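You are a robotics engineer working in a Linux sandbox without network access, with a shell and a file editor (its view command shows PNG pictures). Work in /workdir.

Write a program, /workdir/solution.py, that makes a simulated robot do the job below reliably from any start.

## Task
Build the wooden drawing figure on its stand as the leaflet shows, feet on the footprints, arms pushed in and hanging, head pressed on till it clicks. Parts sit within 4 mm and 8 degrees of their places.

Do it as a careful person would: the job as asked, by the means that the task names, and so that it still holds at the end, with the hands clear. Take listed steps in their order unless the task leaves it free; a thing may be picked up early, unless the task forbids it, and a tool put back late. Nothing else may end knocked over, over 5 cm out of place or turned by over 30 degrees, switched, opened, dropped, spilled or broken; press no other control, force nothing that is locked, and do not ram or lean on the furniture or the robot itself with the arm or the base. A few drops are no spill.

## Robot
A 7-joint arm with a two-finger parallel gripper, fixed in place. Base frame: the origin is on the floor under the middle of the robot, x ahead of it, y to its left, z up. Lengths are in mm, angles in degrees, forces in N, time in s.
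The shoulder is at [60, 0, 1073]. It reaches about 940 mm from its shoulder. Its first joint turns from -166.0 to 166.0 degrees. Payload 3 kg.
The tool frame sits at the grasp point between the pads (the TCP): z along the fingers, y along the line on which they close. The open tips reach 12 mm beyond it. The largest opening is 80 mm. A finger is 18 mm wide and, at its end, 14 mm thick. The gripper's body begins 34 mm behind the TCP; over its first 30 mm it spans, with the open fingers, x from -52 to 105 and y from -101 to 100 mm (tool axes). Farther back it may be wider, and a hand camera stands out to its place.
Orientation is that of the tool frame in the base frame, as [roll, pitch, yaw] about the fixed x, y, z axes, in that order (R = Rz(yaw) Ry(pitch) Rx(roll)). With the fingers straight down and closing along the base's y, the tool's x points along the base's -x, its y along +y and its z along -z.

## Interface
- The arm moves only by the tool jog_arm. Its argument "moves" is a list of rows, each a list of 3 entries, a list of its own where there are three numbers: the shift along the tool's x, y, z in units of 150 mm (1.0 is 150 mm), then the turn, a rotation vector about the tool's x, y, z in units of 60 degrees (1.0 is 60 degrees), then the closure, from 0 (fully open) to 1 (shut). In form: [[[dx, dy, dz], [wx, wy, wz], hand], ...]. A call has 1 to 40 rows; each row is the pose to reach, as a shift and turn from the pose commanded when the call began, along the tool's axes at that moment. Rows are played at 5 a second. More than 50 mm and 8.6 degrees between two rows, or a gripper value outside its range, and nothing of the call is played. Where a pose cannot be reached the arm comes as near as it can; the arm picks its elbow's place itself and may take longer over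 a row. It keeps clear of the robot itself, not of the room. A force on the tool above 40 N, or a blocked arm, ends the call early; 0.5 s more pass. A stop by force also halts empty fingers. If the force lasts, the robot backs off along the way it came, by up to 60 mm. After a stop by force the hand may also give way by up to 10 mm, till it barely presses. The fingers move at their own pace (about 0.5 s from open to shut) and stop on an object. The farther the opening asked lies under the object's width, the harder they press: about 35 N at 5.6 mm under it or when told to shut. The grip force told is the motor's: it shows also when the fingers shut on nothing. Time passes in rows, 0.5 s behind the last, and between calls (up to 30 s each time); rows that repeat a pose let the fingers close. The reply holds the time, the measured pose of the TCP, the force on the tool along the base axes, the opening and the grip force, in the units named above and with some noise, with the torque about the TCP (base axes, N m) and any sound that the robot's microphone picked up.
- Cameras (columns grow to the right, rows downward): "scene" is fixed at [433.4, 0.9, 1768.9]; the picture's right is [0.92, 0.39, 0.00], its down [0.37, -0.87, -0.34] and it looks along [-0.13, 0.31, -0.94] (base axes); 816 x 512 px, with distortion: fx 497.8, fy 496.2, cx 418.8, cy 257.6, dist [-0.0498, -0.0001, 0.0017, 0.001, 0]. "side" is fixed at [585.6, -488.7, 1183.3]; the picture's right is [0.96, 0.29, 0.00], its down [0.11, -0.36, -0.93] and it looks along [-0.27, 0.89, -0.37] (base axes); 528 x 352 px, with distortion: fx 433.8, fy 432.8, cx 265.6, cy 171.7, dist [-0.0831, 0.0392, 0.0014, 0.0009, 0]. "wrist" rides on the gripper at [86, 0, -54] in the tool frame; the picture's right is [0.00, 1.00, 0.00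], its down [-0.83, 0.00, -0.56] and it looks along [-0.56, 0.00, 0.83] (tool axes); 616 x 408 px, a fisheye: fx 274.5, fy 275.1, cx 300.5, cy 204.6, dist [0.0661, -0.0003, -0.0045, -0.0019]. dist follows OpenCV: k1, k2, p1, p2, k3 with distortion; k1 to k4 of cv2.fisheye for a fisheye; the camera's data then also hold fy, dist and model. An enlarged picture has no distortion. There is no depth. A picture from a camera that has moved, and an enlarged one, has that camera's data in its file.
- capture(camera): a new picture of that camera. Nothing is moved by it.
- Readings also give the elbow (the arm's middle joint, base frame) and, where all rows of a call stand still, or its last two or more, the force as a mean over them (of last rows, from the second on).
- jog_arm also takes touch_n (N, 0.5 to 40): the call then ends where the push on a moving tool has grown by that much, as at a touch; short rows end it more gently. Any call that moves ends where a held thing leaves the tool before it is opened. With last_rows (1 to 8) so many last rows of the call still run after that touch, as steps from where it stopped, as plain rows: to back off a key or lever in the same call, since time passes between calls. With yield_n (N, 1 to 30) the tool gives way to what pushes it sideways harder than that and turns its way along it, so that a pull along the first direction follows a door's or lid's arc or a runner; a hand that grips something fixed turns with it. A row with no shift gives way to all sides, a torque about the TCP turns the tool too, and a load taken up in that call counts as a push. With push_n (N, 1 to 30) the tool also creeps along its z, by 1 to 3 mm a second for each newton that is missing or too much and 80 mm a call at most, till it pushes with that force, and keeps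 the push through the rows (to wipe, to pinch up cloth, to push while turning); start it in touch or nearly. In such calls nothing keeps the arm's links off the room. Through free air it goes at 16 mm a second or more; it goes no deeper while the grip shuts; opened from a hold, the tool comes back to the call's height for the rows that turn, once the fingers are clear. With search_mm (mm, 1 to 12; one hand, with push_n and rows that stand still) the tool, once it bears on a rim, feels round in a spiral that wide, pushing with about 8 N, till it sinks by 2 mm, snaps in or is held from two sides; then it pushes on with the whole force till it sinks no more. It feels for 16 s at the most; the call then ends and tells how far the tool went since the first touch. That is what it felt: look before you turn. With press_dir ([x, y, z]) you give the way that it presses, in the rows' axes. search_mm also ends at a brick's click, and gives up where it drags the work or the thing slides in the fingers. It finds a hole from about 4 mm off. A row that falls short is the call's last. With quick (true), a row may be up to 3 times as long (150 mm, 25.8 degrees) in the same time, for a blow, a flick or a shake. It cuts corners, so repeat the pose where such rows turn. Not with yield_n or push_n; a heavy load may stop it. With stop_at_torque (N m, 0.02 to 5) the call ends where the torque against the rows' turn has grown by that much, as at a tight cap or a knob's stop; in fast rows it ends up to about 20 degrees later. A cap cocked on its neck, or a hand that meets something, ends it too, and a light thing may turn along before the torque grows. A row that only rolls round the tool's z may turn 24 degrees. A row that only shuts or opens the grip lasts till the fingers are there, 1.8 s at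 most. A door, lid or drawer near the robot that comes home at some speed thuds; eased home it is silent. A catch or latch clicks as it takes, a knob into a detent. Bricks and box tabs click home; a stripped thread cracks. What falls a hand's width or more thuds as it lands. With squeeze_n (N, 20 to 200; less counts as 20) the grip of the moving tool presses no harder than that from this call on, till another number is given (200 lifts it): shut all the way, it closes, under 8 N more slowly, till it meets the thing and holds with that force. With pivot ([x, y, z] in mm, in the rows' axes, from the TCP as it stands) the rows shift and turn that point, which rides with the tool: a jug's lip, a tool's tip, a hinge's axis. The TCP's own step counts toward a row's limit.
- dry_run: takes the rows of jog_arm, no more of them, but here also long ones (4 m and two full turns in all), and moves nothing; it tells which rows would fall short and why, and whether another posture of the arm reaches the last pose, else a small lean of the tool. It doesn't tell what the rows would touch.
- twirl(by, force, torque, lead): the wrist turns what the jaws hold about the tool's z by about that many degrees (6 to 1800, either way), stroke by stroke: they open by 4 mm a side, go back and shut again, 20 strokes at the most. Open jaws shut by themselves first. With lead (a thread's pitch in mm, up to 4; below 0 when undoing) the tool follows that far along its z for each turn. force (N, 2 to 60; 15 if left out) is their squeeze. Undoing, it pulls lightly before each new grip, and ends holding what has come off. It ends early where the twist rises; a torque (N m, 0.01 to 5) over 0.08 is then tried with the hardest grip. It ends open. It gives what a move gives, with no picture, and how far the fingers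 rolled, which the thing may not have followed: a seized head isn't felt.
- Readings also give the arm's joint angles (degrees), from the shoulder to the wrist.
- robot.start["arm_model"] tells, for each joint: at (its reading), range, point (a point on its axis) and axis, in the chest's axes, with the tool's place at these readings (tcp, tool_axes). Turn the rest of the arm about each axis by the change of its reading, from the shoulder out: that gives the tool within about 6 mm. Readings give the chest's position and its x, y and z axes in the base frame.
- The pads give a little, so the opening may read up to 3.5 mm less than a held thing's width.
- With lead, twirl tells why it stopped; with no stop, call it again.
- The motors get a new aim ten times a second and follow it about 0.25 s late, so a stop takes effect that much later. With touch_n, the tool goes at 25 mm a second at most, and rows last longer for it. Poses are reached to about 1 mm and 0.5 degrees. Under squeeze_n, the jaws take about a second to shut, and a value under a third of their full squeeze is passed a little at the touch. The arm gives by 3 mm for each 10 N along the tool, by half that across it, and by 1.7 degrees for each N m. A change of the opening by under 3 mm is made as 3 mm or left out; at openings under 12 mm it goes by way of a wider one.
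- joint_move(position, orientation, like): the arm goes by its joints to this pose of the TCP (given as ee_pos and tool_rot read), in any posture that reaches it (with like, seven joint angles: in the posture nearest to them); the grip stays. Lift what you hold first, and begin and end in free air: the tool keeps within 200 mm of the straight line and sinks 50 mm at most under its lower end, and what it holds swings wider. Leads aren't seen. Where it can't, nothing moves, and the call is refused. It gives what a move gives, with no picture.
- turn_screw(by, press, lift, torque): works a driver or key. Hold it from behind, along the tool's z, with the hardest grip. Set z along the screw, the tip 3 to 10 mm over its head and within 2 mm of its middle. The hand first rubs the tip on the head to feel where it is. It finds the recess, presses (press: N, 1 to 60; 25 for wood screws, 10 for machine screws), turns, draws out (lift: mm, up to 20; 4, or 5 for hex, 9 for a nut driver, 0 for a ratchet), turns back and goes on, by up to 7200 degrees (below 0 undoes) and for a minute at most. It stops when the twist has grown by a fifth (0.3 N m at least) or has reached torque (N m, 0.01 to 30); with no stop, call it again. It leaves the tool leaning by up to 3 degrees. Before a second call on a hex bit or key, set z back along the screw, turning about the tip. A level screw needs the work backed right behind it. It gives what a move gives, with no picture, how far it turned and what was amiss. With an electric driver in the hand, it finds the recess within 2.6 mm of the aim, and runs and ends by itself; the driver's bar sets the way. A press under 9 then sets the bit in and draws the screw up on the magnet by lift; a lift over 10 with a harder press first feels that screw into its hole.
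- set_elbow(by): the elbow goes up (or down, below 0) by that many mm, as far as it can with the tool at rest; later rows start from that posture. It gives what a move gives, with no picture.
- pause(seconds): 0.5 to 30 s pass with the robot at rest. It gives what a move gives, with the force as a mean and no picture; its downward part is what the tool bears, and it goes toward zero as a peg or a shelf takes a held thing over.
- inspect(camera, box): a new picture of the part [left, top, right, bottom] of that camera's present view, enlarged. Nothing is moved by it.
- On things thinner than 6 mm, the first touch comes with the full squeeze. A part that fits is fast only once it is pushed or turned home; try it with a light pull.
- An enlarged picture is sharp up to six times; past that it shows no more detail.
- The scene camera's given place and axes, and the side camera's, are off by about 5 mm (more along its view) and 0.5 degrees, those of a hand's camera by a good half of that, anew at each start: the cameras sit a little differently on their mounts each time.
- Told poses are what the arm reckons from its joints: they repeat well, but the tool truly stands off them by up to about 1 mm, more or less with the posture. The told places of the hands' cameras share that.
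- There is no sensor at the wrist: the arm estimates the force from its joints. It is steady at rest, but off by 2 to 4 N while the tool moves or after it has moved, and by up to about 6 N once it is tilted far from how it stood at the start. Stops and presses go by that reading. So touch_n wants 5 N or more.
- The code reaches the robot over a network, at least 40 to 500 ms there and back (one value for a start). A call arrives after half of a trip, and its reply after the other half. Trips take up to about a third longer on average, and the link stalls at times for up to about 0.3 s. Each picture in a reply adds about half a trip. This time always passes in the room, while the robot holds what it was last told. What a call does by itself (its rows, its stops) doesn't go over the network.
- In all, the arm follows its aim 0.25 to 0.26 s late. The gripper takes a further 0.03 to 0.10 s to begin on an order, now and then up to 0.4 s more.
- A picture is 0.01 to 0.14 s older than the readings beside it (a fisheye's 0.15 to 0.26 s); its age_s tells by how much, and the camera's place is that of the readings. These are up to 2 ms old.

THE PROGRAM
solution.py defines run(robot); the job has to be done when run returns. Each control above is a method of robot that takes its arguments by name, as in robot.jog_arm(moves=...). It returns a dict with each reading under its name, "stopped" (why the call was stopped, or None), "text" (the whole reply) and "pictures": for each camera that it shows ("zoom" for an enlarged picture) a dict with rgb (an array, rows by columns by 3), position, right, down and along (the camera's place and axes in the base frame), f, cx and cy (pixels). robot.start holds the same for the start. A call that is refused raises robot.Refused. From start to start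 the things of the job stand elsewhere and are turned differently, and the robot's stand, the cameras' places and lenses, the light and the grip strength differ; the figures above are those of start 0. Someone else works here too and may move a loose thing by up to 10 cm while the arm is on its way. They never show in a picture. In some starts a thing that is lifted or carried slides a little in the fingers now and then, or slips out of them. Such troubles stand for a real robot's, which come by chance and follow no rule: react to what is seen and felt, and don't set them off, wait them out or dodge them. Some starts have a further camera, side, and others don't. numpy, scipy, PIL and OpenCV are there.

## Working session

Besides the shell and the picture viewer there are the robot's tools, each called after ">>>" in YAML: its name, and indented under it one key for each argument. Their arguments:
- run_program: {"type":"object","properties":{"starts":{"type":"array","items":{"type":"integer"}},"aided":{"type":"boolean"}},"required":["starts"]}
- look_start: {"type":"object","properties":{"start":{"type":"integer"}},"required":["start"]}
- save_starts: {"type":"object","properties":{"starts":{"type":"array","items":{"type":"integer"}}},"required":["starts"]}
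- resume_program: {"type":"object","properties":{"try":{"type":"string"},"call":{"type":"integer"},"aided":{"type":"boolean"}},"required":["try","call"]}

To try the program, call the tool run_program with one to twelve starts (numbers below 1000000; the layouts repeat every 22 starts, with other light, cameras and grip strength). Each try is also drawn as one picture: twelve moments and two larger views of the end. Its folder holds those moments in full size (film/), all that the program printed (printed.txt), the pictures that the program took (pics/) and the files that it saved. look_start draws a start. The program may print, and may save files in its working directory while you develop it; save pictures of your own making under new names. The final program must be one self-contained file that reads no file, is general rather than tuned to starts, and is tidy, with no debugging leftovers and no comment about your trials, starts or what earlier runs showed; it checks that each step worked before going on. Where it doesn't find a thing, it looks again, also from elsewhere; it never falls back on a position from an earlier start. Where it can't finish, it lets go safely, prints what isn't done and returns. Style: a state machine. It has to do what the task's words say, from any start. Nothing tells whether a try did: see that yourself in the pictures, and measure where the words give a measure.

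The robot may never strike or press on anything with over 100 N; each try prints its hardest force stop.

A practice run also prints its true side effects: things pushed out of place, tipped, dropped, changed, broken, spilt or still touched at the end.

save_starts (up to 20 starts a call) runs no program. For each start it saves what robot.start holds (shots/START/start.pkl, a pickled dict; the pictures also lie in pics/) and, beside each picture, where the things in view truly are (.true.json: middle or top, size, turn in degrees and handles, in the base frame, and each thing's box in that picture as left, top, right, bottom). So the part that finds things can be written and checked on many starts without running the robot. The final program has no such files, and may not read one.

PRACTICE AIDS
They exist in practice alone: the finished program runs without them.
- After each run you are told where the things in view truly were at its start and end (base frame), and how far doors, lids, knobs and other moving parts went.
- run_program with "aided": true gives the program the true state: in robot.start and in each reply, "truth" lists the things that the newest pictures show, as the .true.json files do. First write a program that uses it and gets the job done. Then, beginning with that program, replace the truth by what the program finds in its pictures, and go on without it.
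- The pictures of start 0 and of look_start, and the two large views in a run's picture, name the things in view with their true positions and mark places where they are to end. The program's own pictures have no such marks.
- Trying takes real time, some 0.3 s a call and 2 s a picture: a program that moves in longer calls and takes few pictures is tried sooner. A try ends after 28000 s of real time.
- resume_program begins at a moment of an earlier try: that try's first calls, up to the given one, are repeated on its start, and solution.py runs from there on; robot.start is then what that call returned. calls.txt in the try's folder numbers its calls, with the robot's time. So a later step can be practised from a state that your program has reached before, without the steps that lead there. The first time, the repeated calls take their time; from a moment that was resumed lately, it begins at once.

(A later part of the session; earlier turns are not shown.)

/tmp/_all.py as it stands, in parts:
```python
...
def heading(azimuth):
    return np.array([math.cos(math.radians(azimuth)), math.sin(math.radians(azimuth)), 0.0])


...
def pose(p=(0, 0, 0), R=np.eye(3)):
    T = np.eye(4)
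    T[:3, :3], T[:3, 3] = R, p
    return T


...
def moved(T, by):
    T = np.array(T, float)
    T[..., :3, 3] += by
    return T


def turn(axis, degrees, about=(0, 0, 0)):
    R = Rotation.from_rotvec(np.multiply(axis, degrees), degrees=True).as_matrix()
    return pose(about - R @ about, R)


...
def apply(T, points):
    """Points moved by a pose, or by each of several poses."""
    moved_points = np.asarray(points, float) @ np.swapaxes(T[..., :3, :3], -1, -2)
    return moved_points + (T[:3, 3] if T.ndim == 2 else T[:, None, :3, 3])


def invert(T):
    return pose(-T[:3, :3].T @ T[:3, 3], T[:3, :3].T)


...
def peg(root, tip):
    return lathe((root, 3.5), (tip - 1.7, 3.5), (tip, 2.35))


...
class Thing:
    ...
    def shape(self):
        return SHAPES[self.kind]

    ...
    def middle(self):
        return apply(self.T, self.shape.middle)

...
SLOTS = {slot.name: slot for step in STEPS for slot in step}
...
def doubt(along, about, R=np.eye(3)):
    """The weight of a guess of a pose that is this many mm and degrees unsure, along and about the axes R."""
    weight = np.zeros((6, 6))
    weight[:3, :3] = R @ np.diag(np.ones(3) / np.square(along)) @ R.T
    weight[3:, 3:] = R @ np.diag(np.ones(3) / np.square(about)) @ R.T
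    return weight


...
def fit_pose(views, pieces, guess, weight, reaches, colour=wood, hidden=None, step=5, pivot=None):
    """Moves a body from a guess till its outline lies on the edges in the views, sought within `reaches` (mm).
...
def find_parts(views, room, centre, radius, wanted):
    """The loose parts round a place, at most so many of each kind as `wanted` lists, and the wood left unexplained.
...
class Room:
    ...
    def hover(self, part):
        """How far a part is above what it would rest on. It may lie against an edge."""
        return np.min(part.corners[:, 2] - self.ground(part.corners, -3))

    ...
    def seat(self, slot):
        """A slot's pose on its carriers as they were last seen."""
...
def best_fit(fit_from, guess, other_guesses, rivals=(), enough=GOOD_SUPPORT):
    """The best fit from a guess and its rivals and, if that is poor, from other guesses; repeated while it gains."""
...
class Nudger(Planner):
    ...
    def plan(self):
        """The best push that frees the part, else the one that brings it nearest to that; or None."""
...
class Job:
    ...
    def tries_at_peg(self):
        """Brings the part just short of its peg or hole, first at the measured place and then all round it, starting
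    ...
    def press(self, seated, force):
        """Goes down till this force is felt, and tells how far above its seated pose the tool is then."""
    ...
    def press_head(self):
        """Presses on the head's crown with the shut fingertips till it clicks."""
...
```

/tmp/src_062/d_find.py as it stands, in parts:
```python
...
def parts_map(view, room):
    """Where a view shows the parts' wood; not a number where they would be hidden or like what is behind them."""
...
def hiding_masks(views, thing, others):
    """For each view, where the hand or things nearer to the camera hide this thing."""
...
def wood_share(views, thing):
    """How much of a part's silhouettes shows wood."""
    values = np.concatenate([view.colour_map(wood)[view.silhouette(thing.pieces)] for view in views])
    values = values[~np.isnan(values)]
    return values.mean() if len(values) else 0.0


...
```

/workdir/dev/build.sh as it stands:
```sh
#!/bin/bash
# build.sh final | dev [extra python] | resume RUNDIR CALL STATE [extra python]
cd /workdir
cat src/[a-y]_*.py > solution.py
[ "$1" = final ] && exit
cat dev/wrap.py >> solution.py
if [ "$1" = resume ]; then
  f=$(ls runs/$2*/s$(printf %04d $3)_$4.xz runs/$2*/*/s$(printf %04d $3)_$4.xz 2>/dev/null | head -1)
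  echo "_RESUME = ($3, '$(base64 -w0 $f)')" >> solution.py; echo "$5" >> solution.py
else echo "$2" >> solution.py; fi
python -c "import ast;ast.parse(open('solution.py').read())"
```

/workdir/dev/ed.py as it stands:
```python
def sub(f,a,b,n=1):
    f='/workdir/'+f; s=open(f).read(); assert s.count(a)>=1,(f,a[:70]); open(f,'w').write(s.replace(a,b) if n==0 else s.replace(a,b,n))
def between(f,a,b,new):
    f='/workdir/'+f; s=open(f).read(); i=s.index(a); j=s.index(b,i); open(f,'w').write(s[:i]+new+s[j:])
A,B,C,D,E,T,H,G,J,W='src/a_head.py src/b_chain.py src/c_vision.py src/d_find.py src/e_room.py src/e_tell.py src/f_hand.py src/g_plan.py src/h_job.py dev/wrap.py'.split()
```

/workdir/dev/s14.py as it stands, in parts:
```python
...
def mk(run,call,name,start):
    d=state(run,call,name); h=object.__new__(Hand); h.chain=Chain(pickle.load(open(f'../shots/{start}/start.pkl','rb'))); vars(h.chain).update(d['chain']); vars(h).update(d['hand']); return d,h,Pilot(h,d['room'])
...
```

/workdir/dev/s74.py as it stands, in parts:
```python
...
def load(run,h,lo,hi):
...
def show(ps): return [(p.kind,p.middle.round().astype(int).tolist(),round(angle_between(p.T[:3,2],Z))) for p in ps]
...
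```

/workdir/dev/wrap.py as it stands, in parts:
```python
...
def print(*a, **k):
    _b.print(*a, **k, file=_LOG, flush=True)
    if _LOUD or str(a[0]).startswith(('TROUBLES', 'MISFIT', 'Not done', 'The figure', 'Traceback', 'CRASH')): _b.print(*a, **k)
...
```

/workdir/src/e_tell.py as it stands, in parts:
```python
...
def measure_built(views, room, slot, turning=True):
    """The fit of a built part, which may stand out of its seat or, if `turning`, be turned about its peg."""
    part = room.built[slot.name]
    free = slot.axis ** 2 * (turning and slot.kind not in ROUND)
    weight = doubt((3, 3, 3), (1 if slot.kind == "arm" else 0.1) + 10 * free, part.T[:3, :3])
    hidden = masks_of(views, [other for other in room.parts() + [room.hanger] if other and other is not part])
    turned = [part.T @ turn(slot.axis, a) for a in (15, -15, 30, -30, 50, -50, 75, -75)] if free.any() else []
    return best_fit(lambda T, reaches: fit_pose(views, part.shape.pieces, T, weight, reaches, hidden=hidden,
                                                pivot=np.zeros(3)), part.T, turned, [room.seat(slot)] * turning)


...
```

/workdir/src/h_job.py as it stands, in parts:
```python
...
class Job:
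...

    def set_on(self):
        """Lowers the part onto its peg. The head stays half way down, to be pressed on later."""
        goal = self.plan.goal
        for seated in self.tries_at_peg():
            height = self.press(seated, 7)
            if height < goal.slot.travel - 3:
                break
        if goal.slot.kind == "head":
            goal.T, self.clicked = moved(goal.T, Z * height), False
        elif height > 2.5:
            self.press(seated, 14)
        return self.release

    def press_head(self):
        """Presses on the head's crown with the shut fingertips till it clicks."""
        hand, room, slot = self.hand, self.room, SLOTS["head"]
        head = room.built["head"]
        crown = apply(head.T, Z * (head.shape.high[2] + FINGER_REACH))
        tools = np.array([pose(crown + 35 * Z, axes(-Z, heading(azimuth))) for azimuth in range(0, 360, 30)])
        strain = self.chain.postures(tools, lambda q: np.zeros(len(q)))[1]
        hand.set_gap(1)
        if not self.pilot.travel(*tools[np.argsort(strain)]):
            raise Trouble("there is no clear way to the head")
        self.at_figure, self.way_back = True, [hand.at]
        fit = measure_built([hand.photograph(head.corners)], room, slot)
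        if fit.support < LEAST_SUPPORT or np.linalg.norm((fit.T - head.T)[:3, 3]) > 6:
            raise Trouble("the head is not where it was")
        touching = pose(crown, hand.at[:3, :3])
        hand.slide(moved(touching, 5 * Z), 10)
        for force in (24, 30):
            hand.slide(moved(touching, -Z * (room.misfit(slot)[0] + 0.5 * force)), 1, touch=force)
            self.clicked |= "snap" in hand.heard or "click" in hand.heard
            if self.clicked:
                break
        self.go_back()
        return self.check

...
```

View /tmp/v.png

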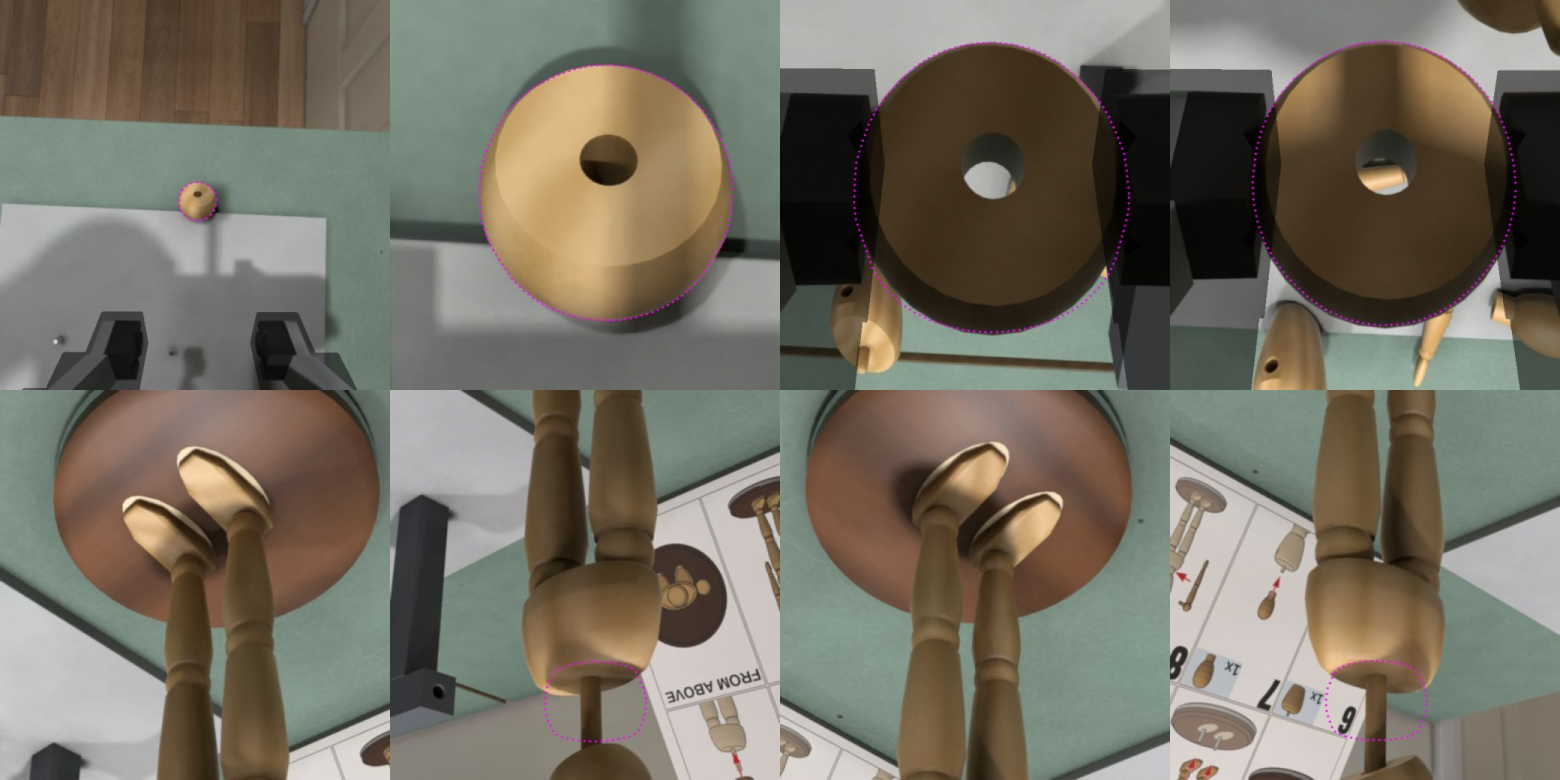

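```bash
cd /workdir; cat dev/s74.py | head -20; grep -n "^def \|^class " src/d_find.py src/e_tell.py; sed -n '/^def find_parts/,$p' src/d_find.py; sed -n '/^def measure_loose/,/^def measure_held/p' src/e_tell.py; grep "parts \[" runs/062_start64/log.txt | head -5 | cut -c1-400; grep -n "survey" runs/062_start64/log.txt | head -5
```

```text
from s14 import *
import glob,json,time
from PIL import Image
def load(run,h,lo,hi):
    d='../runs/'+run; calls=[int(l.split()[0]) for l in open(d+'/calls.txt') if 'inspect' in l or 'capture' in l]
    pics=[p for p in sorted(glob.glob(d+'/pics/*.json'),key=lambda p:int(p.split('/')[-1].split('_')[0]))][-len(calls):]
    out=[]; gains=h.gains
    for c,p in zip(calls,pics):
        if lo<c<=hi:
            j={k:(np.array(v) if isinstance(v,list) else v) for k,v in json.load(open(p)).items()}; j['rgb']=np.array(Image.open(p[:-4]+'png').convert('RGB'))
            v=View(j,gains); gains=v.gains; v.told=moved(v.told,-h.camera_offset); v.T=v.told@h.mount; at=v.told@invert(CAMERA)
            v.covered=v.silhouette([apply(at,q) for q in hand_pieces(h.gap,0.5)[:7]],2); out.append(v)
    return out
def show(ps): return [(p.kind,p.middle.round().astype(int).tolist(),round(angle_between(p.T[:3,2],Z))) for p in ps]
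if __name__=='__main__':
    run='061_start42'
    L=[l for l in open('../runs/'+run+'/log.txt') if l.startswith('[')]
    for a,b in zip(L,L[1:]):
        c0,c1=int(a[1:].split('|')[0]),int(b[1:].split('|')[0])
        if c0>700: break
src/d_find.py:5:class Field:
src/d_find.py:52:def headings(height, step, span=360):
src/d_find.py:56:def standing_doubt(along, about):
src/d_find.py:60:def some(points, count):
src/d_find.py:64:def find_stand(views, table_height, centre, radius):
src/d_find.py:81:def find_leaflet(views, table_height, centre):
src/d_find.py:94:def find_boards(views, table_height, centre, radius, leaflet):
src/d_find.py:108:def find_hanger(views, board):
src/d_find.py:116:class TableTop:
src/d_find.py:144:def parts_map(view, room):
src/d_find.py:159:def resting_attitudes(kind, up, step, height):
src/d_find.py:168:def hiding_masks(views, thing, others):
src/d_find.py:178:def wood_share(views, thing):
src/d_find.py:185:def overlap(a, b):
src/d_find.py:189:def settle(part, room):
src/d_find.py:196:def with_true_roll(views, room, part, hidden, trust):
src/d_find.py:212:def shows_strays(view, room):
src/d_find.py:221:def find_parts(views, room, centre, radius, wanted):
src/e_tell.py:9:def best_fit(fit_from, guess, other_guesses, rivals=(), enough=GOOD_SUPPORT):
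src/e_tell.py:20:def rolled(part):
src/e_tell.py:25:def reconcile(groups, room):
src/e_tell.py:36:def masks_of(views, things):
src/e_tell.py:42:def measure_loose(views, room, part):
src/e_tell.py:57:def measure_held(view, room, tool, part):
src/e_tell.py:69:def measure_built(views, room, slot, turning=True):
src/e_tell.py:80:def measure_lean(view, room):
src/e_tell.py:88:def measure_footprints(views, room):
src/e_tell.py:94:def find_figure(views, room):
def find_parts(views, room, centre, radius, wanted):
    """The loose parts round a place, at most so many of each kind as `wanted` lists, and the wood left unexplained.

    The room is carved down to the cells that are wood in all views. Each way of resting that fits there is moved
    onto the pictures' edges, and those that meet them best are kept.
    """
    for view in views:
        view.maps[wood] = parts_map(view, room)
    field = Field(views, centre, radius, 95, 3, strict=True)
    heights = room.table_height + np.arange(6, 130, 3)
    solid = np.array([field.layer(wood, z) > 0.2 for z in heights]) & (room.table.depth(field.cells) > -25)
    where = ndimage.binary_dilation(solid[:14].any(0).reshape(field.side, -1), iterations=2).ravel()
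    hanger = [room.hanger] if room.hanger else []
    tops = {room.table_height, room.table_height + 9}
    if np.linalg.norm(room.stand.T[:2, 3] - centre[:2]) < radius:
        tops.add(room.stand.T[2, 3])
    candidates = []
    for kind in set(wanted):
        shape = SHAPES[kind]
        probes = [(some(shape.inside, 50), wood, 0.65), (some(shape.around, 40), wood, -0.35)]
        for up, step in RESTING[kind]:
            attitudes = [T for top in tops for T in resting_attitudes(kind, up, step, top)]
            for T in field.search(probes, attitudes, where, 0.3, 5):
                part = Thing(kind, T)
                hidden = hiding_masks(views, part, hanger)
                fit = fit_pose(views, shape.pieces, T, doubt(5, 12), (7, 4, 2, 1), hidden=hidden, step=4)
                part.T = fit.T
                if fit.support > 0.4 and abs(room.hover(part)) < 6:
                    candidates.append((fit.support + wood_share(views, part), part))
    parts = []
    for quality, part in sorted(candidates, key=lambda c: -c[0]):
        room_left = sum(other.kind == part.kind for other in parts) < wanted.count(part.kind)
        if quality > 1.5 and room_left and all(max(overlap(part, o), overlap(o, part)) < 0.15 for o in parts):
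            parts.append(part)
    for part in parts:
        hidden = hiding_masks(views, part, parts + hanger)
        part.T = with_true_roll(views, room, part, hidden, 0.02)
        part.T = fit_pose(views, part.shape.pieces, part.T, doubt(3, 6), (2, 1), hidden=hidden, step=3).T
        settle(part, room)
    level, cell = np.nonzero(ndimage.binary_erosion(solid.reshape(len(solid), field.side, -1)).reshape(solid.shape))
    left = np.column_stack([field.cells[cell], heights[level]])
    for thing in parts + list(room.built.values()) + room.fixtures():
        left = left[cKDTree(thing.skin).query(left)[0] > 22]
    return parts, left
def measure_loose(views, room, part):
    """The fit of a loose part near where it was last seen."""
    upright = part.T[2, 2] > 0.999
    weight = doubt((4, 4, 0.7 if len(views) > 1 else 0.05), (0.1, 0.1, 5) if upright else (0.5, 0.5, 5))
    hidden = hiding_masks(views, part, room.parts() + [room.hanger] * bool(room.hanger))

    def fit_from(T, reaches):
        fit = fit_pose(views, part.shape.pieces, T, weight, reaches, hidden=hidden)
        T = with_true_roll(views, room, Thing(part.kind, fit.T), hidden, 0.15)
        return fit if T is fit.T else fit_pose(views, part.shape.pieces, T, weight, FINE[1:], hidden=hidden)

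    end_for_end = part.T @ turn(X, 180, part.shape.inside.mean(0))
    return best_fit(fit_from, part.T, [end_for_end] * (part.kind == "thigh" and not upright), enough=SURE_SUPPORT)


def measure_held(view, room, tool, part):
    parts [('chest block', [696, 164, 785], 0), ('hip block', [600, 322, 783], 0), ('head', [771, 284, 762], 76), ('arm', [627, 251, 757], 87), ('arm', [723, 244, 755], 88)] strays 0
    parts [('lower leg', [218, 673, 799], 0), ('thigh', [312, 759, 791], 0), ('waist ball', [136, 832, 755], 17), ('lower leg', [70, 761, 799], 0), ('thigh', [259, 517, 753], 87)] strays 0
    parts [('thigh', [260, 517, 753], 87), ('lower leg', [218, 674, 798], 0), ('thigh', [312, 760, 791], 0), ('lower leg', [70, 761, 798], 0), ('waist ball', [136, 832, 754], 17)] strays 0
    parts [('thigh', [312, 760, 791], 0), ('lower leg', [70, 761, 798], 0), ('waist ball', [136, 832, 757], 28)] strays 429
    parts [('arm', [627, 252, 757], 87)] strays 2300
5:[39|47s|45] survey
8:[63|77s|72] survey
15:[94|129s|112] survey
49:[180|254s|228] survey
226:[554|776s|681] survey
```

```bash
cd /workdir/dev; sed -n '/^def resting_attitudes/,/^def with_true_roll/p' ../src/d_find.py; cat > s79.py <<'EOF'
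from s74 import *
run='062_start64'
for call,lo,hi in ((89,63,89),(117,94,117),(200,180,200)):
    d,h,P=mk(run,call,'choose',20); room=d['room']; views=load(run,h,lo,hi)
    for v in views: v.maps[wood]=parts_map(v,room)
    part=[p for p in room.loose if p.kind=='waist ball'][0]
    b=min(room.boards,key=lambda b:np.linalg.norm(b.middle-part.middle))
    print(call,len(views),'axis',part.T[:3,2].round(2).tolist(),'mid',part.middle.round(1),'on board',apply(invert(b.T),part.middle).round(1),(b.T[:3,:3].T@part.T[:3,2]).round(2).tolist(),'hover',round(room.hover(part),1))
    hidden=hiding_masks(views,part,room.loose)
    res=[]
    for tilt in (0,20,35):
      for az in range(0,360,45) if tilt else (0,):
        T=moved(turn(heading(az),tilt,Z*9),part.middle-Z*9)
        f=fit_pose(views,part.shape.pieces,T,doubt(5,12),(7,4,2,1),hidden=hidden,step=4)
        f2=fit_pose(views,part.shape.pieces,f.T,doubt(3,6),(2,1),hidden=hidden,step=3)
        t=Thing('waist ball',f2.T)
        print('  ',tilt,az,'sup %.2f %.2f'%(f.support,f2.support),'wood %.2f'%wood_share(views,t),'axis',(b.T[:3,:3].T@f2.T[:3,2]).round(2).tolist(),'mid',apply(invert(b.T),t.middle).round(1),'hover %.1f'%room.hover(t))
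EOF
python s79.py
```

```text
def resting_attitudes(kind, up, step, height):
    """The part at rest in this way on a top of this height, at all headings, with its middle over the origin."""
    shape = SHAPES[kind]
    T = pose(R=axes(up, X if abs(unit(up)[0]) < 0.4 else Z).T)
    middle = apply(T, shape.middle)
    T = moved(T, [-middle[0], -middle[1], -apply(T, shape.corners)[:, 2].min()])
    return [heading_pose @ T for heading_pose in headings(height, step)]


def hiding_masks(views, thing, others):
    """For each view, where the hand or things nearer to the camera hide this thing."""
    masks = []
    for view in views:
        camera = view.T[:3, 3]
        nearer = [o for o in others if np.linalg.norm(o.middle - camera) < np.linalg.norm(thing.middle - camera)]
        masks.append(view.covered | view.silhouette([piece for o in nearer for piece in o.pieces], 2))
    return masks


def wood_share(views, thing):
    """How much of a part's silhouettes shows wood."""
    values = np.concatenate([view.colour_map(wood)[view.silhouette(thing.pieces)] for view in views])
    values = values[~np.isnan(values)]
    return values.mean() if len(values) else 0.0


def overlap(a, b):
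    return np.mean(b.shape.distance(apply(invert(b.T) @ a.T, some(a.shape.inside, 150)))[0] < 0)


def settle(part, room):
    """Sets a part upright if it nearly is, and down on what lies under it."""
    if angle_between(part.T[:3, 2], Z) < (13 if part.kind == "waist ball" else 5):
        part.T = pose(part.middle, axes(Z, part.T[:3, 0])) @ pose(-part.shape.middle)
    part.T = moved(part.T, -Z * np.clip(room.hover(part), -3, 3))


def with_true_roll(views, room, part, hidden, trust):
89 5 axis [-0.19, 0.22, 0.96] mid [135.9 832.1 754.9] on board [-137.5   31.4    6.5] [-0.29, 0.02, 0.96] hover 0.0
   0 0 sup 0.96 0.95 wood 0.89 axis [-0.29, 0.02, 0.96] mid [-137.4   31.4    5.3] hover -1.1
   20 0 sup 0.89 0.91 wood 0.87 axis [0.29, -0.31, 0.9] mid [-137.6   31.7    4.5] hover -8.5
   20 45 sup 0.93 0.90 wood 0.87 axis [0.39, 0.1, 0.91] mid [-137.4   31.7    4.7] hover -5.7
   20 90 sup 0.93 0.89 wood 0.87 axis [0.24, 0.49, 0.84] mid [-136.9   31.7    6.4] hover -6.9
   20 135 sup 0.91 0.91 wood 0.87 axis [0.13, 0.49, 0.86] mid [-137.    31.8    6.3] hover -7.0
   20 180 sup 0.94 0.94 wood 0.89 axis [-0.28, 0.04, 0.96] mid [-137.4   31.4    5.3] hover -1.5
   20 225 sup 0.95 0.94 wood 0.90 axis [-0.3, 0.01, 0.96] mid [-137.4   31.4    5.3] hover -0.9
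   20 270 sup 0.94 0.94 wood 0.90 axis [-0.3, -0.02, 0.95] mid [-137.4   31.4    5.2] hover -1.2
   20 315 sup 0.93 0.93 wood 0.88 axis [-0.14, -0.36, 0.92] mid [-137.6   31.6    4.9] hover -5.8
   35 0 sup 0.89 0.91 wood 0.87 axis [0.4, -0.41, 0.82] mid [-137.5   31.6    4.7] hover -7.6
   35 45 sup 0.91 0.94 wood 0.87 axis [0.64, 0.15, 0.75] mid [-137.1   31.6    5.3] hover -5.9
   35 90 sup 0.91 0.91 wood 0.87 axis [0.3, 0.5, 0.81] mid [-136.9   31.7    6.2] hover -7.0
   35 135 sup 0.91 0.92 wood 0.87 axis [0.16, 0.52, 0.84] mid [-137.    31.9    6.2] hover -7.3
   35 180 sup 0.94 0.96 wood 0.89 axis [-0.29, 0.05, 0.96] mid [-137.4   31.5    5.3] hover -1.1
   35 225 sup 0.95 0.94 wood 0.90 axis [-0.31, -0.01, 0.95] mid [-137.4   31.4    5.3] hover -0.9
   35 270 sup 0.93 0.94 wood 0.90 axis [-0.32, -0.08, 0.95] mid [-137.5   31.5    5. ] hover -1.3
   35 315 sup 0.91 0.91 wood 0.88 axis [-0.12, -0.5, 0.86] mid [-137.5   31.7    4.6] hover -7.4
117 5 axis [-0.21, 0.21, 0.95] mid [136.  832.4 754.3] on board [-137.7   31.5    6. ] [-0.3, -0.0, 0.95] hover 0.0
   0 0 sup 0.97 0.96 wood 0.89 axis [-0.29, 0.01, 0.96] mid [-137.6   31.6    4.9] hover -1.3
   20 0 sup 0.91 0.91 wood 0.87 axis [0.24, -0.26, 0.94] mid [-137.8   31.9    3.8] hover -9.0
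   20 45 sup 0.92 0.91 wood 0.87 axis [0.44, 0.09, 0.9] mid [-137.7   32.     3.9] hover -7.0
   20 90 sup 0.92 0.92 wood 0.87 axis [0.25, 0.49, 0.83] mid [-137.1   31.9    5.8] hover -8.0
   20 135 sup 0.89 0.91 wood 0.88 axis [0.09, 0.48, 0.87] mid [-137.2   31.9    5.6] hover -7.4
   20 180 sup 0.93 0.96 wood 0.90 axis [-0.28, 0.03, 0.96] mid [-137.6   31.6    4.9] hover -1.3
   20 225 sup 0.96 0.95 wood 0.90 axis [-0.29, 0.0, 0.96] mid [-137.7   31.5    4.9] hover -1.1
   20 270 sup 0.97 0.96 wood 0.90 axis [-0.3, -0.03, 0.95] mid [-137.7   31.5    4.9] hover -1.1
   20 315 sup 0.91 0.94 wood 0.88 axis [-0.12, -0.38, 0.92] mid [-137.8   31.8    4.3] hover -6.7
   35 0 sup 0.90 0.90 wood 0.87 axis [0.41, -0.39, 0.82] mid [-137.7   31.8    4. ] hover -8.3
   35 45 sup 0.94 0.93 wood 0.87 axis [0.64, 0.17, 0.75] mid [-137.5   31.9    4.5] hover -6.6
   35 90 sup 0.92 0.92 wood 0.87 axis [0.28, 0.5, 0.82] mid [-137.2   31.9    5.6] hover -7.3
   35 135 sup 0.92 0.93 wood 0.88 axis [0.14, 0.51, 0.85] mid [-137.2   31.8    5.8] hover -7.4
   35 180 sup 0.95 0.94 wood 0.90 axis [-0.29, 0.04, 0.96] mid [-137.7   31.6    4.8] hover -1.5
   35 225 sup 0.94 0.96 wood 0.90 axis [-0.3, -0.01, 0.95] mid [-137.7   31.5    4.9] hover -1.2
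   35 270 sup 0.94 0.97 wood 0.89 axis [-0.32, -0.09, 0.94] mid [-137.8   31.7    4.5] hover -2.0
   35 315 sup 0.92 0.90 wood 0.88 axis [-0.11, -0.54, 0.84] mid [-137.8   31.9    4. ] hover -8.3
200 4 axis [0.35, -0.32, 0.88] mid [136.2 831.8 757. ] on board [-137.    31.5    8.8] [0.47, 0.02, 0.88] hover -2.5
   0 0 sup 0.91 0.91 wood 0.90 axis [-0.19, 0.06, 0.98] mid [-137.3   31.5    5.3] hover -2.3
   20 0 sup 0.91 0.91 wood 0.89 axis [0.19, -0.31, 0.93] mid [-137.3   31.5    4.9] hover -8.1
   20 45 sup 0.92 0.93 wood 0.89 axis [0.43, 0.06, 0.9] mid [-136.9   31.5    5.9] hover -5.0
   20 90 sup 0.93 0.94 wood 0.89 axis [0.26, 0.36, 0.9] mid [-136.6   31.7    6.8] hover -7.1
   20 135 sup 0.94 0.94 wood 0.90 axis [0.04, 0.35, 0.94] mid [-136.8   31.6    6.7] hover -5.4
   20 180 sup 0.90 0.89 wood 0.90 axis [-0.2, 0.11, 0.97] mid [-137.2   31.5    5.4] hover -2.5
   20 225 sup 0.91 0.92 wood 0.90 axis [-0.25, 0.04, 0.97] mid [-137.2   31.5    5.4] hover -1.5
   20 270 sup 0.90 0.92 wood 0.90 axis [-0.26, -0.04, 0.97] mid [-137.3   31.4    5.1] hover -1.9
   20 315 sup 0.94 0.88 wood 0.89 axis [0.01, -0.41, 0.91] mid [-137.3   31.5    5. ] hover -6.9
   35 0 sup 0.91 0.91 wood 0.89 axis [0.46, -0.32, 0.83] mid [-137.3   31.4    5.1] hover -7.3
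   35 45 sup 0.94 0.94 wood 0.89 axis [0.55, 0.01, 0.83] mid [-136.9   31.5    5.9] hover -6.6
   35 90 sup 0.93 0.95 wood 0.89 axis [0.31, 0.38, 0.87] mid [-136.7   31.6    6.6] hover -7.4
   35 135 sup 0.94 0.94 wood 0.89 axis [0.12, 0.39, 0.91] mid [-136.6   31.8    6.8] hover -6.1
   35 180 sup 0.94 0.90 wood 0.90 axis [-0.17, 0.18, 0.97] mid [-137.1   31.5    5.6] hover -3.6
   35 225 sup 0.90 0.90 wood 0.90 axis [-0.3, -0.02, 0.95] mid [-137.3   31.4    5.3] hover -0.8
   35 270 sup 0.87 0.91 wood 0.89 axis [-0.27, -0.24, 0.93] mid [-137.3   31.5    5. ] hover -3.9
   35 315 sup 0.93 0.89 wood 0.89 axis [0.1, -0.55, 0.83] mid [-137.2   31.4    5.1] hover -8.0
```

```bash
cd /workdir; python - <<'EOF'
exec(open('/workdir/dev/ed.py').read())
sub(D,'''    onto the pictures' edges, and those that meet them best are kept.
''','''    onto the pictures' edges, and those that meet them and the ground best are kept.
''')
sub(D,"for quality, part in sorted(candidates, key=lambda c: -c[0]):","for quality, part in sorted(candidates, key=lambda c: 0.02 * abs(room.hover(c[1])) - c[0]):")
between(J,"    def set_on(self):","    def press_head(self):",'''    def press_home(self, seated, height):
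        """Presses harder on a part that stands this high above its seat, and notes where it stays."""
        goal = self.plan.goal
        if goal.slot.kind == "head":
            self.clicked = False
        elif height > 2.5:
            height = self.press(seated, 14)
        goal.T = moved(goal.T, Z * max(0, height))
        return self.release

    def set_on(self):
        """Lowers the part onto its peg. The head stays half way down, to be pressed on later."""
        for seated in self.tries_at_peg():
            height = self.press(seated, 7)
            if height < self.plan.goal.slot.travel - 3:
                break
        return self.press_home(seated, height)

''')
sub(J,'''        self.press(seated, 7)
        return self.release
''','''        return self.press_home(seated, self.press(seated, 7))
''')
sub(T,'''    return best_fit(lambda T, reaches: fit_pose(views, part.shape.pieces, T, weight, reaches, hidden=hidden,
                                                pivot=np.zeros(3)), part.T, turned, [room.seat(slot)] * turning)''','''    perched = [room.seat(slot) @ pose(slot.axis * out) for out in np.arange(8, slot.travel, 8) if turning]
    return best_fit(lambda T, reaches: fit_pose(views, part.shape.pieces, T, weight, reaches, hidden=hidden,
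                                                pivot=np.zeros(3)),
                    part.T, turned + perched, [room.seat(slot)] * turning)''')
EOF
dev/build.sh dev; cd dev; cat > s80.py <<'EOF'
from s74 import *
run='062_start64'
d,h,P=mk(run,180,'survey',20); room=d['room']; views=load(run,h,180,200)
wanted=[s.kind for s in SLOTS.values() if s.name not in room.built]
ps,left=find_parts(views,room,d['zones'][0],290,wanted); print(show(ps),[p.T[:3,2].round(2).tolist() for p in ps if p.kind=='waist ball'],len(left))
EOF
python s80.py; cd ..; dev/build.sh resume 062_start64 499 set_on "_STOP=lambda job,name: name=='choose' and 'chest block' in job.room.built"
```

```text
[('thigh', [312, 760, 791], 0), ('lower leg', [70, 761, 798], 0), ('waist ball', [136, 832, 754], 17)] [[-0.2, 0.2, 0.96]] 429
```

>>> resume_program:
  try: "062_start64"
  call: 499

```text
start 64: the program ran to its end; ended at 1005 s after 207 calls; force stops 0; side effects: none; picture: runs/063_start64/film.png
truly, at the start (base frame, mm): figure stand middle [460.0, 446.0, 761.0], turned -41.0 degrees; wooden lower leg middle [70.0, 761.0, 799.0], turned -74.0 degrees; wooden thigh middle [312.0, 760.0, 791.0], turned 83.0 degrees; wooden arm middle [723.0, 244.0, 754.0], turned -141.0 degrees; wooden lower leg middle [218.0, 674.0, 799.0], turned 72.0 degrees; wooden thigh middle [260.0, 517.0, 752.0], turned 44.0 degrees; wooden arm middle [627.0, 251.0, 756.0], turned -27.0 degrees; wooden hip block middle [600.0, 323.0, 784.0], turned -48.0 degrees; wooden waist ball middle [135.0, 833.0, 755.0], turned 149.0 degrees; wooden chest block middle [696.0, 164.0, 786.0], turned 159.0 degrees; wooden head middle [771.0, 284.0, 762.0], turned 156.0 degrees; leg parts board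 middle [211.0, 713.0, 749.0], turned -45.0 degrees
truly, at the end (base frame, mm): figure stand middle [460.0, 446.0, 761.0], turned -41.0 degrees; wooden lower leg middle [439.0, 448.0, 812.0], turned -41.0 degrees; wooden thigh middle [447.0, 457.0, 888.0], turned -179.0 degrees; wooden arm middle [723.0, 244.0, 755.0], turned -141.0 degrees; wooden lower leg middle [465.0, 425.0, 812.0], turned -40.0 degrees; wooden thigh middle [472.0, 434.0, 888.0], turned -99.0 degrees; wooden arm middle [627.0, 251.0, 756.0], turned -27.0 degrees; wooden hip block middle [460.0, 446.0, 952.0], turned 139.0 degrees; wooden waist ball middle [460.0, 446.0, 960.0], turned 150.0 degrees; wooden chest block middle [460.0, 446.0, 1006.0], turned -41.0 degrees; wooden head middle [769.0, 286.0, 762.0], turned 148.0 degrees; body parts board middle [640.0, 288.0, 820.0], turned -42.0 degrees
TROUBLES []
MISFIT {'left lower leg': [0.3, 0.4], 'right lower leg': [0.2, 0.1], 'left thigh': [0.4, 0.0], 'right thigh': [0.3, 0.0], 'hip block': [-0.6, 0.3], 'waist ball': [-0.2, 0.0], 'chest block': [0.2, -0.1]}
Not done: the head is not on the figure; the right arm is not on the figure; the left arm is not on the figure.
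```

```bash
cd /workdir; grep -v "built \(left\|right\)" runs/063_start64/log.txt | head -40 | cut -c1-170; dev/build.sh resume 062_start61 649 choose "_STOP=lambda job,name: name=='choose' and 'head' in job.room.built and job.clicked"
```

```text
  PLAN waist ball tilt 28 cost 0.56 | z 12.0 open 34/50 tw 0 | pick lean 38 | place lean 10 from 1 cam up spin 180 | exit [ 0.  0. 50.]
[499|0s|403] set_on
    hover err [0.81, -0.95, -0.0] hop [0. 0. 0.]
    press 7 -> h 37.8 F [-1.0, -1.1, 0.1] gap 32.1
    held  waist ball  sup 1.00/188 d [ 1.   0.2 -1. ] [ 0.8 -3.2 -0.4] gap 32.1
    hover err [-1.0, 0.0, 0.0] hop [-1.6  1.3  0. ]
    press 7 -> h 30.8 F [-1.5, -0.7, 0.4] gap 32.1
    press 14 -> h 30.2 F [-0.6, -0.8, 0.3] gap 32.1
[511|722s|442] release
[514|726s|445] check
    built hip block       n4 sup 0.97/232 vs drawn [0.6 0.3 0.4] [-0.  -0.   0.3]
    built waist ball      n4 sup 0.62/100 vs drawn [-3.1  0.3 31.1] [ 0. -0.  0.]
[528|742s|460] choose
  PLAN waist ball tilt 0 cost 0.34 | z 14.5 open 34/50 tw 0 | pick lean 0 | place lean 0 from 160 cam - spin 0 | exit 
[528|742s|461] approach
    built waist ball      n2 sup 0.96/168 vs drawn [-3.3  0.4 30.8] [ 0. -0. -0.]
[538|761s|472] reach_in
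[541|766s|474] take
[542|767s|476] set_right
    press 7 -> h 30.7 F [-1.7, -3.2, 1.0] gap 32.3
    press 14 -> h 30.5 F [-1.8, -2.6, 2.7] gap 32.1
[545|772s|481] release
[548|776s|484] check
    built hip block       n4 sup 0.98/234 vs drawn [0.1 0.4 0.3] [-0.   0.   0.2]
    built waist ball      n4 sup 0.59/103 vs drawn [-3.4  0.1 31.3] [ 0. -0. -0.]
[559|789s|498] choose
  PLAN waist ball tilt 0 cost 0.34 | z 14.5 open 34/50 tw 0 | pick lean 0 | place lean 0 from 160 cam - spin 0 | exit 
[559|789s|499] approach
    built waist ball      n2 sup 0.94/196 vs drawn [-3.3  0.1 30.6] [-0. -0. -0.]
[569|808s|511] reach_in
[572|813s|513] take
[573|815s|515] set_right
    press 7 -> h 30.8 F [-2.5, -4.5, 0.1] gap 31.9
    press 14 -> h 30.6 F [-3.1, -4.2, 0.8] gap 31.9
[576|819s|521] release
[579|824s|525] check
    built hip block       n4 sup 0.97/235 vs drawn [0.2 0.2 0.6] [-0.  0. -0.]
    built waist ball      n4 sup 0.64/99 vs drawn [-3.1  0.1 31.6] [ 0. -0.  0.]
[590|837s|536] choose
  PLAN waist ball tilt 0 cost 0.34 | z 14.5 open 34/50 tw 0 | pick lean 0 | place lean 0 from 160 cam - spin 0 | exit 
```

>>> resume_program:
  try: "062_start61"
  call: 649

```text
start 61: the program ran to its end; ended at 1301 s after 302 calls; force stops 0; side effects: none; picture: runs/064_start61/film.png
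truly, at the start (base frame, mm): figure stand middle [532.0, 134.0, 761.0], turned -98.0 degrees; wooden lower leg middle [439.0, 585.0, 799.0], turned 155.0 degrees; wooden thigh middle [488.0, 542.0, 791.0], turned -37.0 degrees; wooden arm middle [552.0, -187.0, 756.0], turned -25.0 degrees; wooden lower leg middle [598.0, 599.0, 799.0], turned 82.0 degrees; wooden thigh middle [589.0, 536.0, 791.0], turned -150.0 degrees; wooden arm middle [673.0, -233.0, 755.0], turned -46.0 degrees; wooden hip block middle [683.0, -86.0, 784.0], turned 158.0 degrees; wooden waist ball middle [644.0, 462.0, 758.0], turned 133.0 degrees; wooden chest block middle [434.0, -201.0, 786.0], turned 137.0 degrees; wooden head middle [680.0, -145.0, 762.0], turned 61.0 degrees; body parts board middle [546.0, -133.0, 820.0], turned -89.0 degrees
truly, at the end (base frame, mm): figure stand middle [532.0, 134.0, 761.0], turned -98.0 degrees; wooden lower leg middle [522.0, 152.0, 812.0], turned -98.0 degrees; wooden thigh middle [530.0, 117.0, 888.0], turned -174.0 degrees; wooden arm middle [552.0, -187.0, 756.0], turned -25.0 degrees; wooden lower leg middle [518.0, 118.0, 812.0], turned -97.0 degrees; wooden thigh middle [534.0, 150.0, 888.0], turned 77.0 degrees; wooden arm middle [671.0, -250.0, 751.0], turned -66.0 degrees; wooden hip block middle [532.0, 133.0, 952.0], turned 82.0 degrees; wooden waist ball middle [533.0, 133.0, 960.0], turned 25.0 degrees; wooden chest block middle [533.0, 133.0, 1006.0], turned 81.0 degrees; wooden head middle [533.0, 133.0, 1057.0], turned 13.0 degrees
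TROUBLES ['656 approach: the head is not where it was', '727 check: the head is not to be seen in its place']
MISFIT {'left lower leg': [0.8, -0.2], 'right lower leg': [0.8, 0.6], 'right thigh': [0.2, 0.0], 'left thigh': [-0.3, 0.0], 'hip block': [-0.7, -0.3], 'waist ball': [0.1, 0.0], 'chest block': [0.8, -0.6], 'head': [-0.3, 0.0]}
Not done: the right arm is not on the figure; the left arm is not on the figure.
```

```bash
cd /workdir; grep -v "built \(left\|right\)" runs/063_start64/log.txt | tail -n +41 | cut -c1-170 | head -40; echo ======; grep -v "built \(left\|right\|hip\|waist\)" runs/064_start61/log.txt | cut -c1-190 | head -70
```

```text
[590|837s|537] approach
    built waist ball      n2 sup 1.00/178 vs drawn [-3.1  0.1 30.8] [-0. -0.  0.]
[600|856s|547] reach_in
[603|861s|550] take
[604|862s|551] set_right
    press 7 -> h 31.2 F [-1.1, -0.7, 1.5] gap 31.9
    press 14 -> h 31.0 F [-0.2, -1.3, 2.7] gap 31.9
[607|866s|558] release
[610|871s|561] check
    built hip block       n4 sup 0.97/235 vs drawn [0.2 0.4 0.2] [-0.   0.1  0.1]
    built waist ball      n4 sup 0.60/104 vs drawn [-2.7  0.2 31.1] [ 0. -0.  0.]
[622|885s|572] choose
  PLAN chest block tilt 0 cost 0.00 | z 49.5 open 37/53 tw 0 | pick lean 0 | place lean 0 from 160 cam - spin 0 | exit [ 0.  0. 50.]
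[622|885s|573] approach
    loose chest block n1 sup 0.97/58 d [-0.2  0.1 -0. ] [ 0.   0.  -0.9]
    strays seen
[627|893s|577] survey
    parts [('chest block', [696, 164, 785], 0), ('head', [769, 286, 763], 77), ('arm', [627, 251, 757], 87), ('arm', [723, 244, 755], 89)] strays 0
[652|926s|600] choose
  PLAN chest block tilt 0 cost 0.00 | z 49.5 open 37/53 tw 0 | pick lean 0 | place lean 0 from 160 cam - spin 180 | exit [ 0.  0. 50.]
[652|926s|601] approach
    loose chest block n1 sup 0.97/59 d [-0.2  0.1 -0. ] [ 0.  -0.  -1.3]
    strays seen
    loose chest block n2 sup 0.92/307 d [ 0.3 -0.4  0.7] [0.  0.  0.3]
[660|941s|609] reach_in
[663|946s|612] take
[665|949s|614] carry
      drift True 6 [ 0.5 -0.9 -0. ] [-1, 0, 1, 0, -1, 0, 0]
      drift True 6 [-0.1  0.4  0.4] [-2, 0, 2, 0, -1, 0, 1]
      drift True 6 [-0.3  0.1 -0.3] [-1, 0, 2, 0, 0, 0, 0]
      drift True 6 [ 0.3 -0.4  0.5] [-1, 0, 1, 0, 0, 0, 0]
      drift True 6 [-0.1  0.8  0.2] [-1, 0, 1, 0, 0, 0, 0]
      drift True 6 [-0.  -0.3 -0.4] [-1, 0, 1, 0, 0, 0, 0]
      drift True 6 [1.  0.3 0.4] [-1, 0, 1, 0, 0, 0, 0]
      drift True 6 [-0.4  0.1 -0.2] [-1, 0, 1, 0, 0, 0, 0]
      drift True 6 [ 0.4  0.7 -0.1] [-1, 0, 2, 0, 0, 0, 0]
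      drift True 6 [-0.1 -0.3  0.2] [-2, 0, 2, 0, 0, 0, 0]
      drift True 6 [ 0.4 -0.   0.5] [-2, 0, 3, 0, -1, 0, 0]
[676|970s|634] check_hold
    held  chest block sup 0.98/191 d [-0.3 -0.7  0.4] [ 0.3 -0.4  0.2] gap 36.3
======
[649|0s|573] choose
  PLAN NUDGE head by [-40.4 -70.    0. ] lean 27 cost -12.3
[649|0s|582] approach
    loose head        n1 sup 0.20/46 d [-1.8  1.3  0. ] [-0.   0.  -1.4]
  TROUBLE approach: the head is not where it was
[656|905s|591] recover
[657|907s|592] choose
[657|907s|592] survey
    parts [('arm', [552, -188, 758], 90)] strays 65
[686|944s|620] choose
[686|944s|620] search
[686|944s|620] survey
    parts [] strays 742
[711|976s|642] choose
[711|976s|642] search
[711|976s|642] check
      REFUSED joint_move it found no way there; nothing moved {'position': array([ 379.,   23., 1114.]), 'orientation': array([-180.,   29., -143.]), 'like': array([-52., -73.,  34., 162.,  
      REFUSED joint_move it found no way there; nothing moved {'position': array([ 402.,   40., 1138.]), 'orientation': array([-180.,   21., -143.]), 'like': array([-49., -65.,  36., 153.,  
    built chest block     n6 sup 0.99/354 vs drawn [0.3 0.  0.7] [-0.1  0.   0.3]
    built head            n6 sup 0.05/93 vs drawn [ 1.1  4.  12.3] [-0.  0.  0.]
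  TROUBLE check: the head is not to be seen in its place
[727|1000s|662] recover
[728|1003s|663] find_figure
[739|1015s|674] check
      REFUSED joint_move it found no way there; nothing moved {'position': array([ 402.,   40., 1138.]), 'orientation': array([-180.,   21., -143.]), 'like': array([-49., -65.,  36., 153.,  
    built chest block     n6 sup 0.99/346 vs drawn [0.3 0.3 0.4] [-0.1 -0.   0.4]
    built head            n6 sup 0.04/244 vs drawn [-0.2  4.6  1.2] [-0.  0. -0.]
[753|1032s|694] choose
[753|1032s|694] survey
    parts [] strays 0
[774|1056s|714] choose
[774|1056s|714] survey
    parts [] strays 2143
[799|1088s|736] choose
  PLAN left lower leg tilt 0 cost 3.81 | z 70.0 open 21/37 tw 0 over | pick lean 80 | place lean 80 from -7 cam up spin 0 | exit 
[799|1088s|740] approach
[810|1111s|753] reach_in
[813|1115s|756] take
[814|1116s|758] set_right
    press 7 -> h 0.7 F [-1.0, -0.5, 4.2] gap 19.5
[816|1119s|763] release
[819|1124s|766] check
    built chest block     n6 sup 0.96/534 vs drawn [0.1 0.4 0.4] [-0.1 -0.  -0.4]
[833|1144s|788] choose
[833|1144s|788] search
[833|1144s|788] survey
      REFUSED joint_move it found no way there; nothing moved {'position': array([ 395.,  -33., 1100.]), 'orientation': array([180.,  12., 146.]), 'like': array([-42., -57.,  34., 157.,  28.
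      REFUSED joint_move it found no way there; nothing moved {'position': array([ 395.,  -33., 1083.]), 'orientation': array([180.,  12., 146.]), 'like': array([-42., -56.,  36., 159.,  29.
    parts [('arm', [552, -186, 755], 88), ('head', [760, -305, 754], 73), ('arm', [671, -249, 751], 88)] strays 2
[855|1176s|811] choose
  PLAN head tilt 73 cost 1.02 | z 34.9 open 31/47 tw 0 | pick lean 3 | place lean 70 from 74 cam down spin 75 | exit [ 0.  0. 50.]
[855|1176s|812] approach
    loose head        n1 sup 0.91/53 d [ 0.5 -0.7 -0. ] [-0.   0.  -6.1]
    loose head        n2 sup 1.00/315 d [-0.1  1.  -3.3] [-0.9 -0.1 -0.9]
[863|1191s|821] reach_in
[866|1196s|823] take
[868|1198s|826] carry
      drift True 6 [-0.2 -0.8 -0.2] [-1, 0, 1, 0, 0, 0, 0]
      drift True 6 [0.7 0.5 0.6] [-1, 1, 1, -1, -1, 1, 0]
      drift False 6 [-0.5 -0.5 -0.4] [-6, 0, 9, 1, -5, -1, 3]
      drift False 6 [-0.2 -0.4 -0.2] [-8, 0, 10, 0, -3, -2, 3]
      drift True 6 [-0.4 -0.   0.1] [-2, 0, 2, 0, -1, 0, 1]
[875|1214s|842] check_hold
    held  head        sup 0.82/280 d [-0.7 -0.7 -1. ] [-1.   4.3 -0.3] gap 28.6
[878|1216s|845] align
    sights h 47 [([58, -29, 0], 0.71)]
    built chest block     n1 sup 0.82/272 vs drawn [0.1 1.  0.2] [-0.1 -0.1 -0.4]
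    sights h 24 [([40, -20, 0], 0.95), ([4, -65, 0], 0.99)]
    held  head        sup 0.78/279 d [ 0.   0.5 -0.1] [-0.2  1.  -0.8] gap 28.6
    built chest block     n3 sup 0.82/777 vs drawn [-0.1  0.4  0.1] [-0.1 -0.1 -0.4]
```

```bash
cd /workdir; grep -v "built \(left\|right\|hip\|waist\)\|drift" runs/062_start61/log.txt | sed -n '/^\[5[2-9][0-9]|/,$p' | cut -c1-170 | head -64; ls runs/064_start61 | head -5; python - <<'EOF'
import cv2,glob,numpy as np
a=cv2.imread(glob.glob('/workdir/runs/064_start61/f0656_loose_head.jpg')[0])
cv2.imwrite('/tmp/v.png',a)
EOF
```

```text
[528|733s|685] set_on
    hover err [-0.07, 0.01, 0.0] hop [0. 0. 0.]
    press 7 -> h 0.2 F [0.8, -1.6, 1.5] gap 36.5
[532|740s|694] release
[535|744s|697] check
      REFUSED joint_move it found no way there; nothing moved {'position': array([ 391.,   32., 1092.]), 'orientation': array([-180.,   29., -143.]), 'like': array([-41.,
      REFUSED joint_move it found no way there; nothing moved {'position': array([ 391.,   32., 1083.]), 'orientation': array([-180.,   29., -143.]), 'like': array([-41.,
    built chest block     n6 sup 0.95/516 vs drawn [0.2 0.5 0.4] [-0.1 -0.   0.4]
[550|762s|716] choose
  PLAN head tilt 81 cost 1.37 | z 35.8 open 31/47 tw 0 | pick lean 21 | place lean 60 from 136 cam up spin 135 | exit [  0.   0. 100.]
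[550|762s|717] approach
    loose head        n1 sup 0.85/39 d [-1.4 -2.3 -0. ] [-0.  -0.  -4.4]
    loose head        n2 sup 0.91/288 d [-0.6  1.  -1.5] [-1.1 -1.  -1.2]
[562|784s|730] reach_in
[565|789s|732] take
[567|792s|735] carry
      heard thud call 572
      stopped stopped in row 4: the held thing left the tool; the commanded pose is now the measured one [-1.7, -1.6, 0.1]
  TROUBLE carry: the part slipped out of the fingers
[572|803s|746] recover
[573|804s|747] find_figure
[587|821s|760] check
    built chest block     n6 sup 0.96/536 vs drawn [0.2 0.5 0.4] [-0.1 -0.   0.4]
[600|833s|773] choose
[600|833s|773] survey
    parts [('arm', [552, -187, 757], 90), ('arm', [675, -236, 751], 89), ('head', [596, 73, 754], 82)] strays 0
[622|860s|793] choose
  TROUBLE choose: the head cannot be gripped where it is
[622|860s|793] recover
[623|863s|795] choose
[623|863s|795] survey
    parts [('arm', [552, -187, 757], 90), ('head', [596, 73, 754], 83)] strays 482
[649|894s|822] choose
  TROUBLE choose: the head cannot be gripped where it is
[649|894s|822] recover
[650|898s|824] choose
[650|898s|824] survey
    parts [('head', [596, 73, 754], 83), ('arm', [552, -188, 758], 90)] strays 304
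[676|928s|848] choose
  TROUBLE choose: the head cannot be gripped where it is
[676|928s|849] recover
[677|932s|850] choose
[677|932s|850] survey
    parts [('arm', [552, -188, 757], 90), ('head', [596, 73, 754], 82)] strays 699
[703|962s|873] choose
  TROUBLE choose: the head cannot be gripped where it is
[703|962s|873] recover
[704|966s|874] choose
[704|966s|874] survey
    parts [('arm', [552, -187, 758], 90), ('head', [596, 73, 754], 85)] strays 489
[730|997s|898] choose
  TROUBLE choose: the head cannot be gripped where it is
[730|997s|898] recover
[731|1001s|900] choose
[731|1001s|900] survey
    parts [('head', [596, 73, 754], 83), ('arm', [552, -188, 758], 90)] strays 298
[757|1032s|924] choose
  TROUBLE choose: the head cannot be gripped where it is
[757|1032s|925] recover
[758|1035s|927] choose
[758|1035s|927] survey
    parts [('arm', [552, -188, 760], 91), ('head', [596, 73, 754], 81)] strays 787
[784|1066s|950] choose
  TROUBLE choose: the head cannot be gripped where it is
calls.txt
f0656_loose_head.jpg
f0727_built_head.jpg
f0753_built_head.jpg
f0810_built_left_lower_leg.jpg
```

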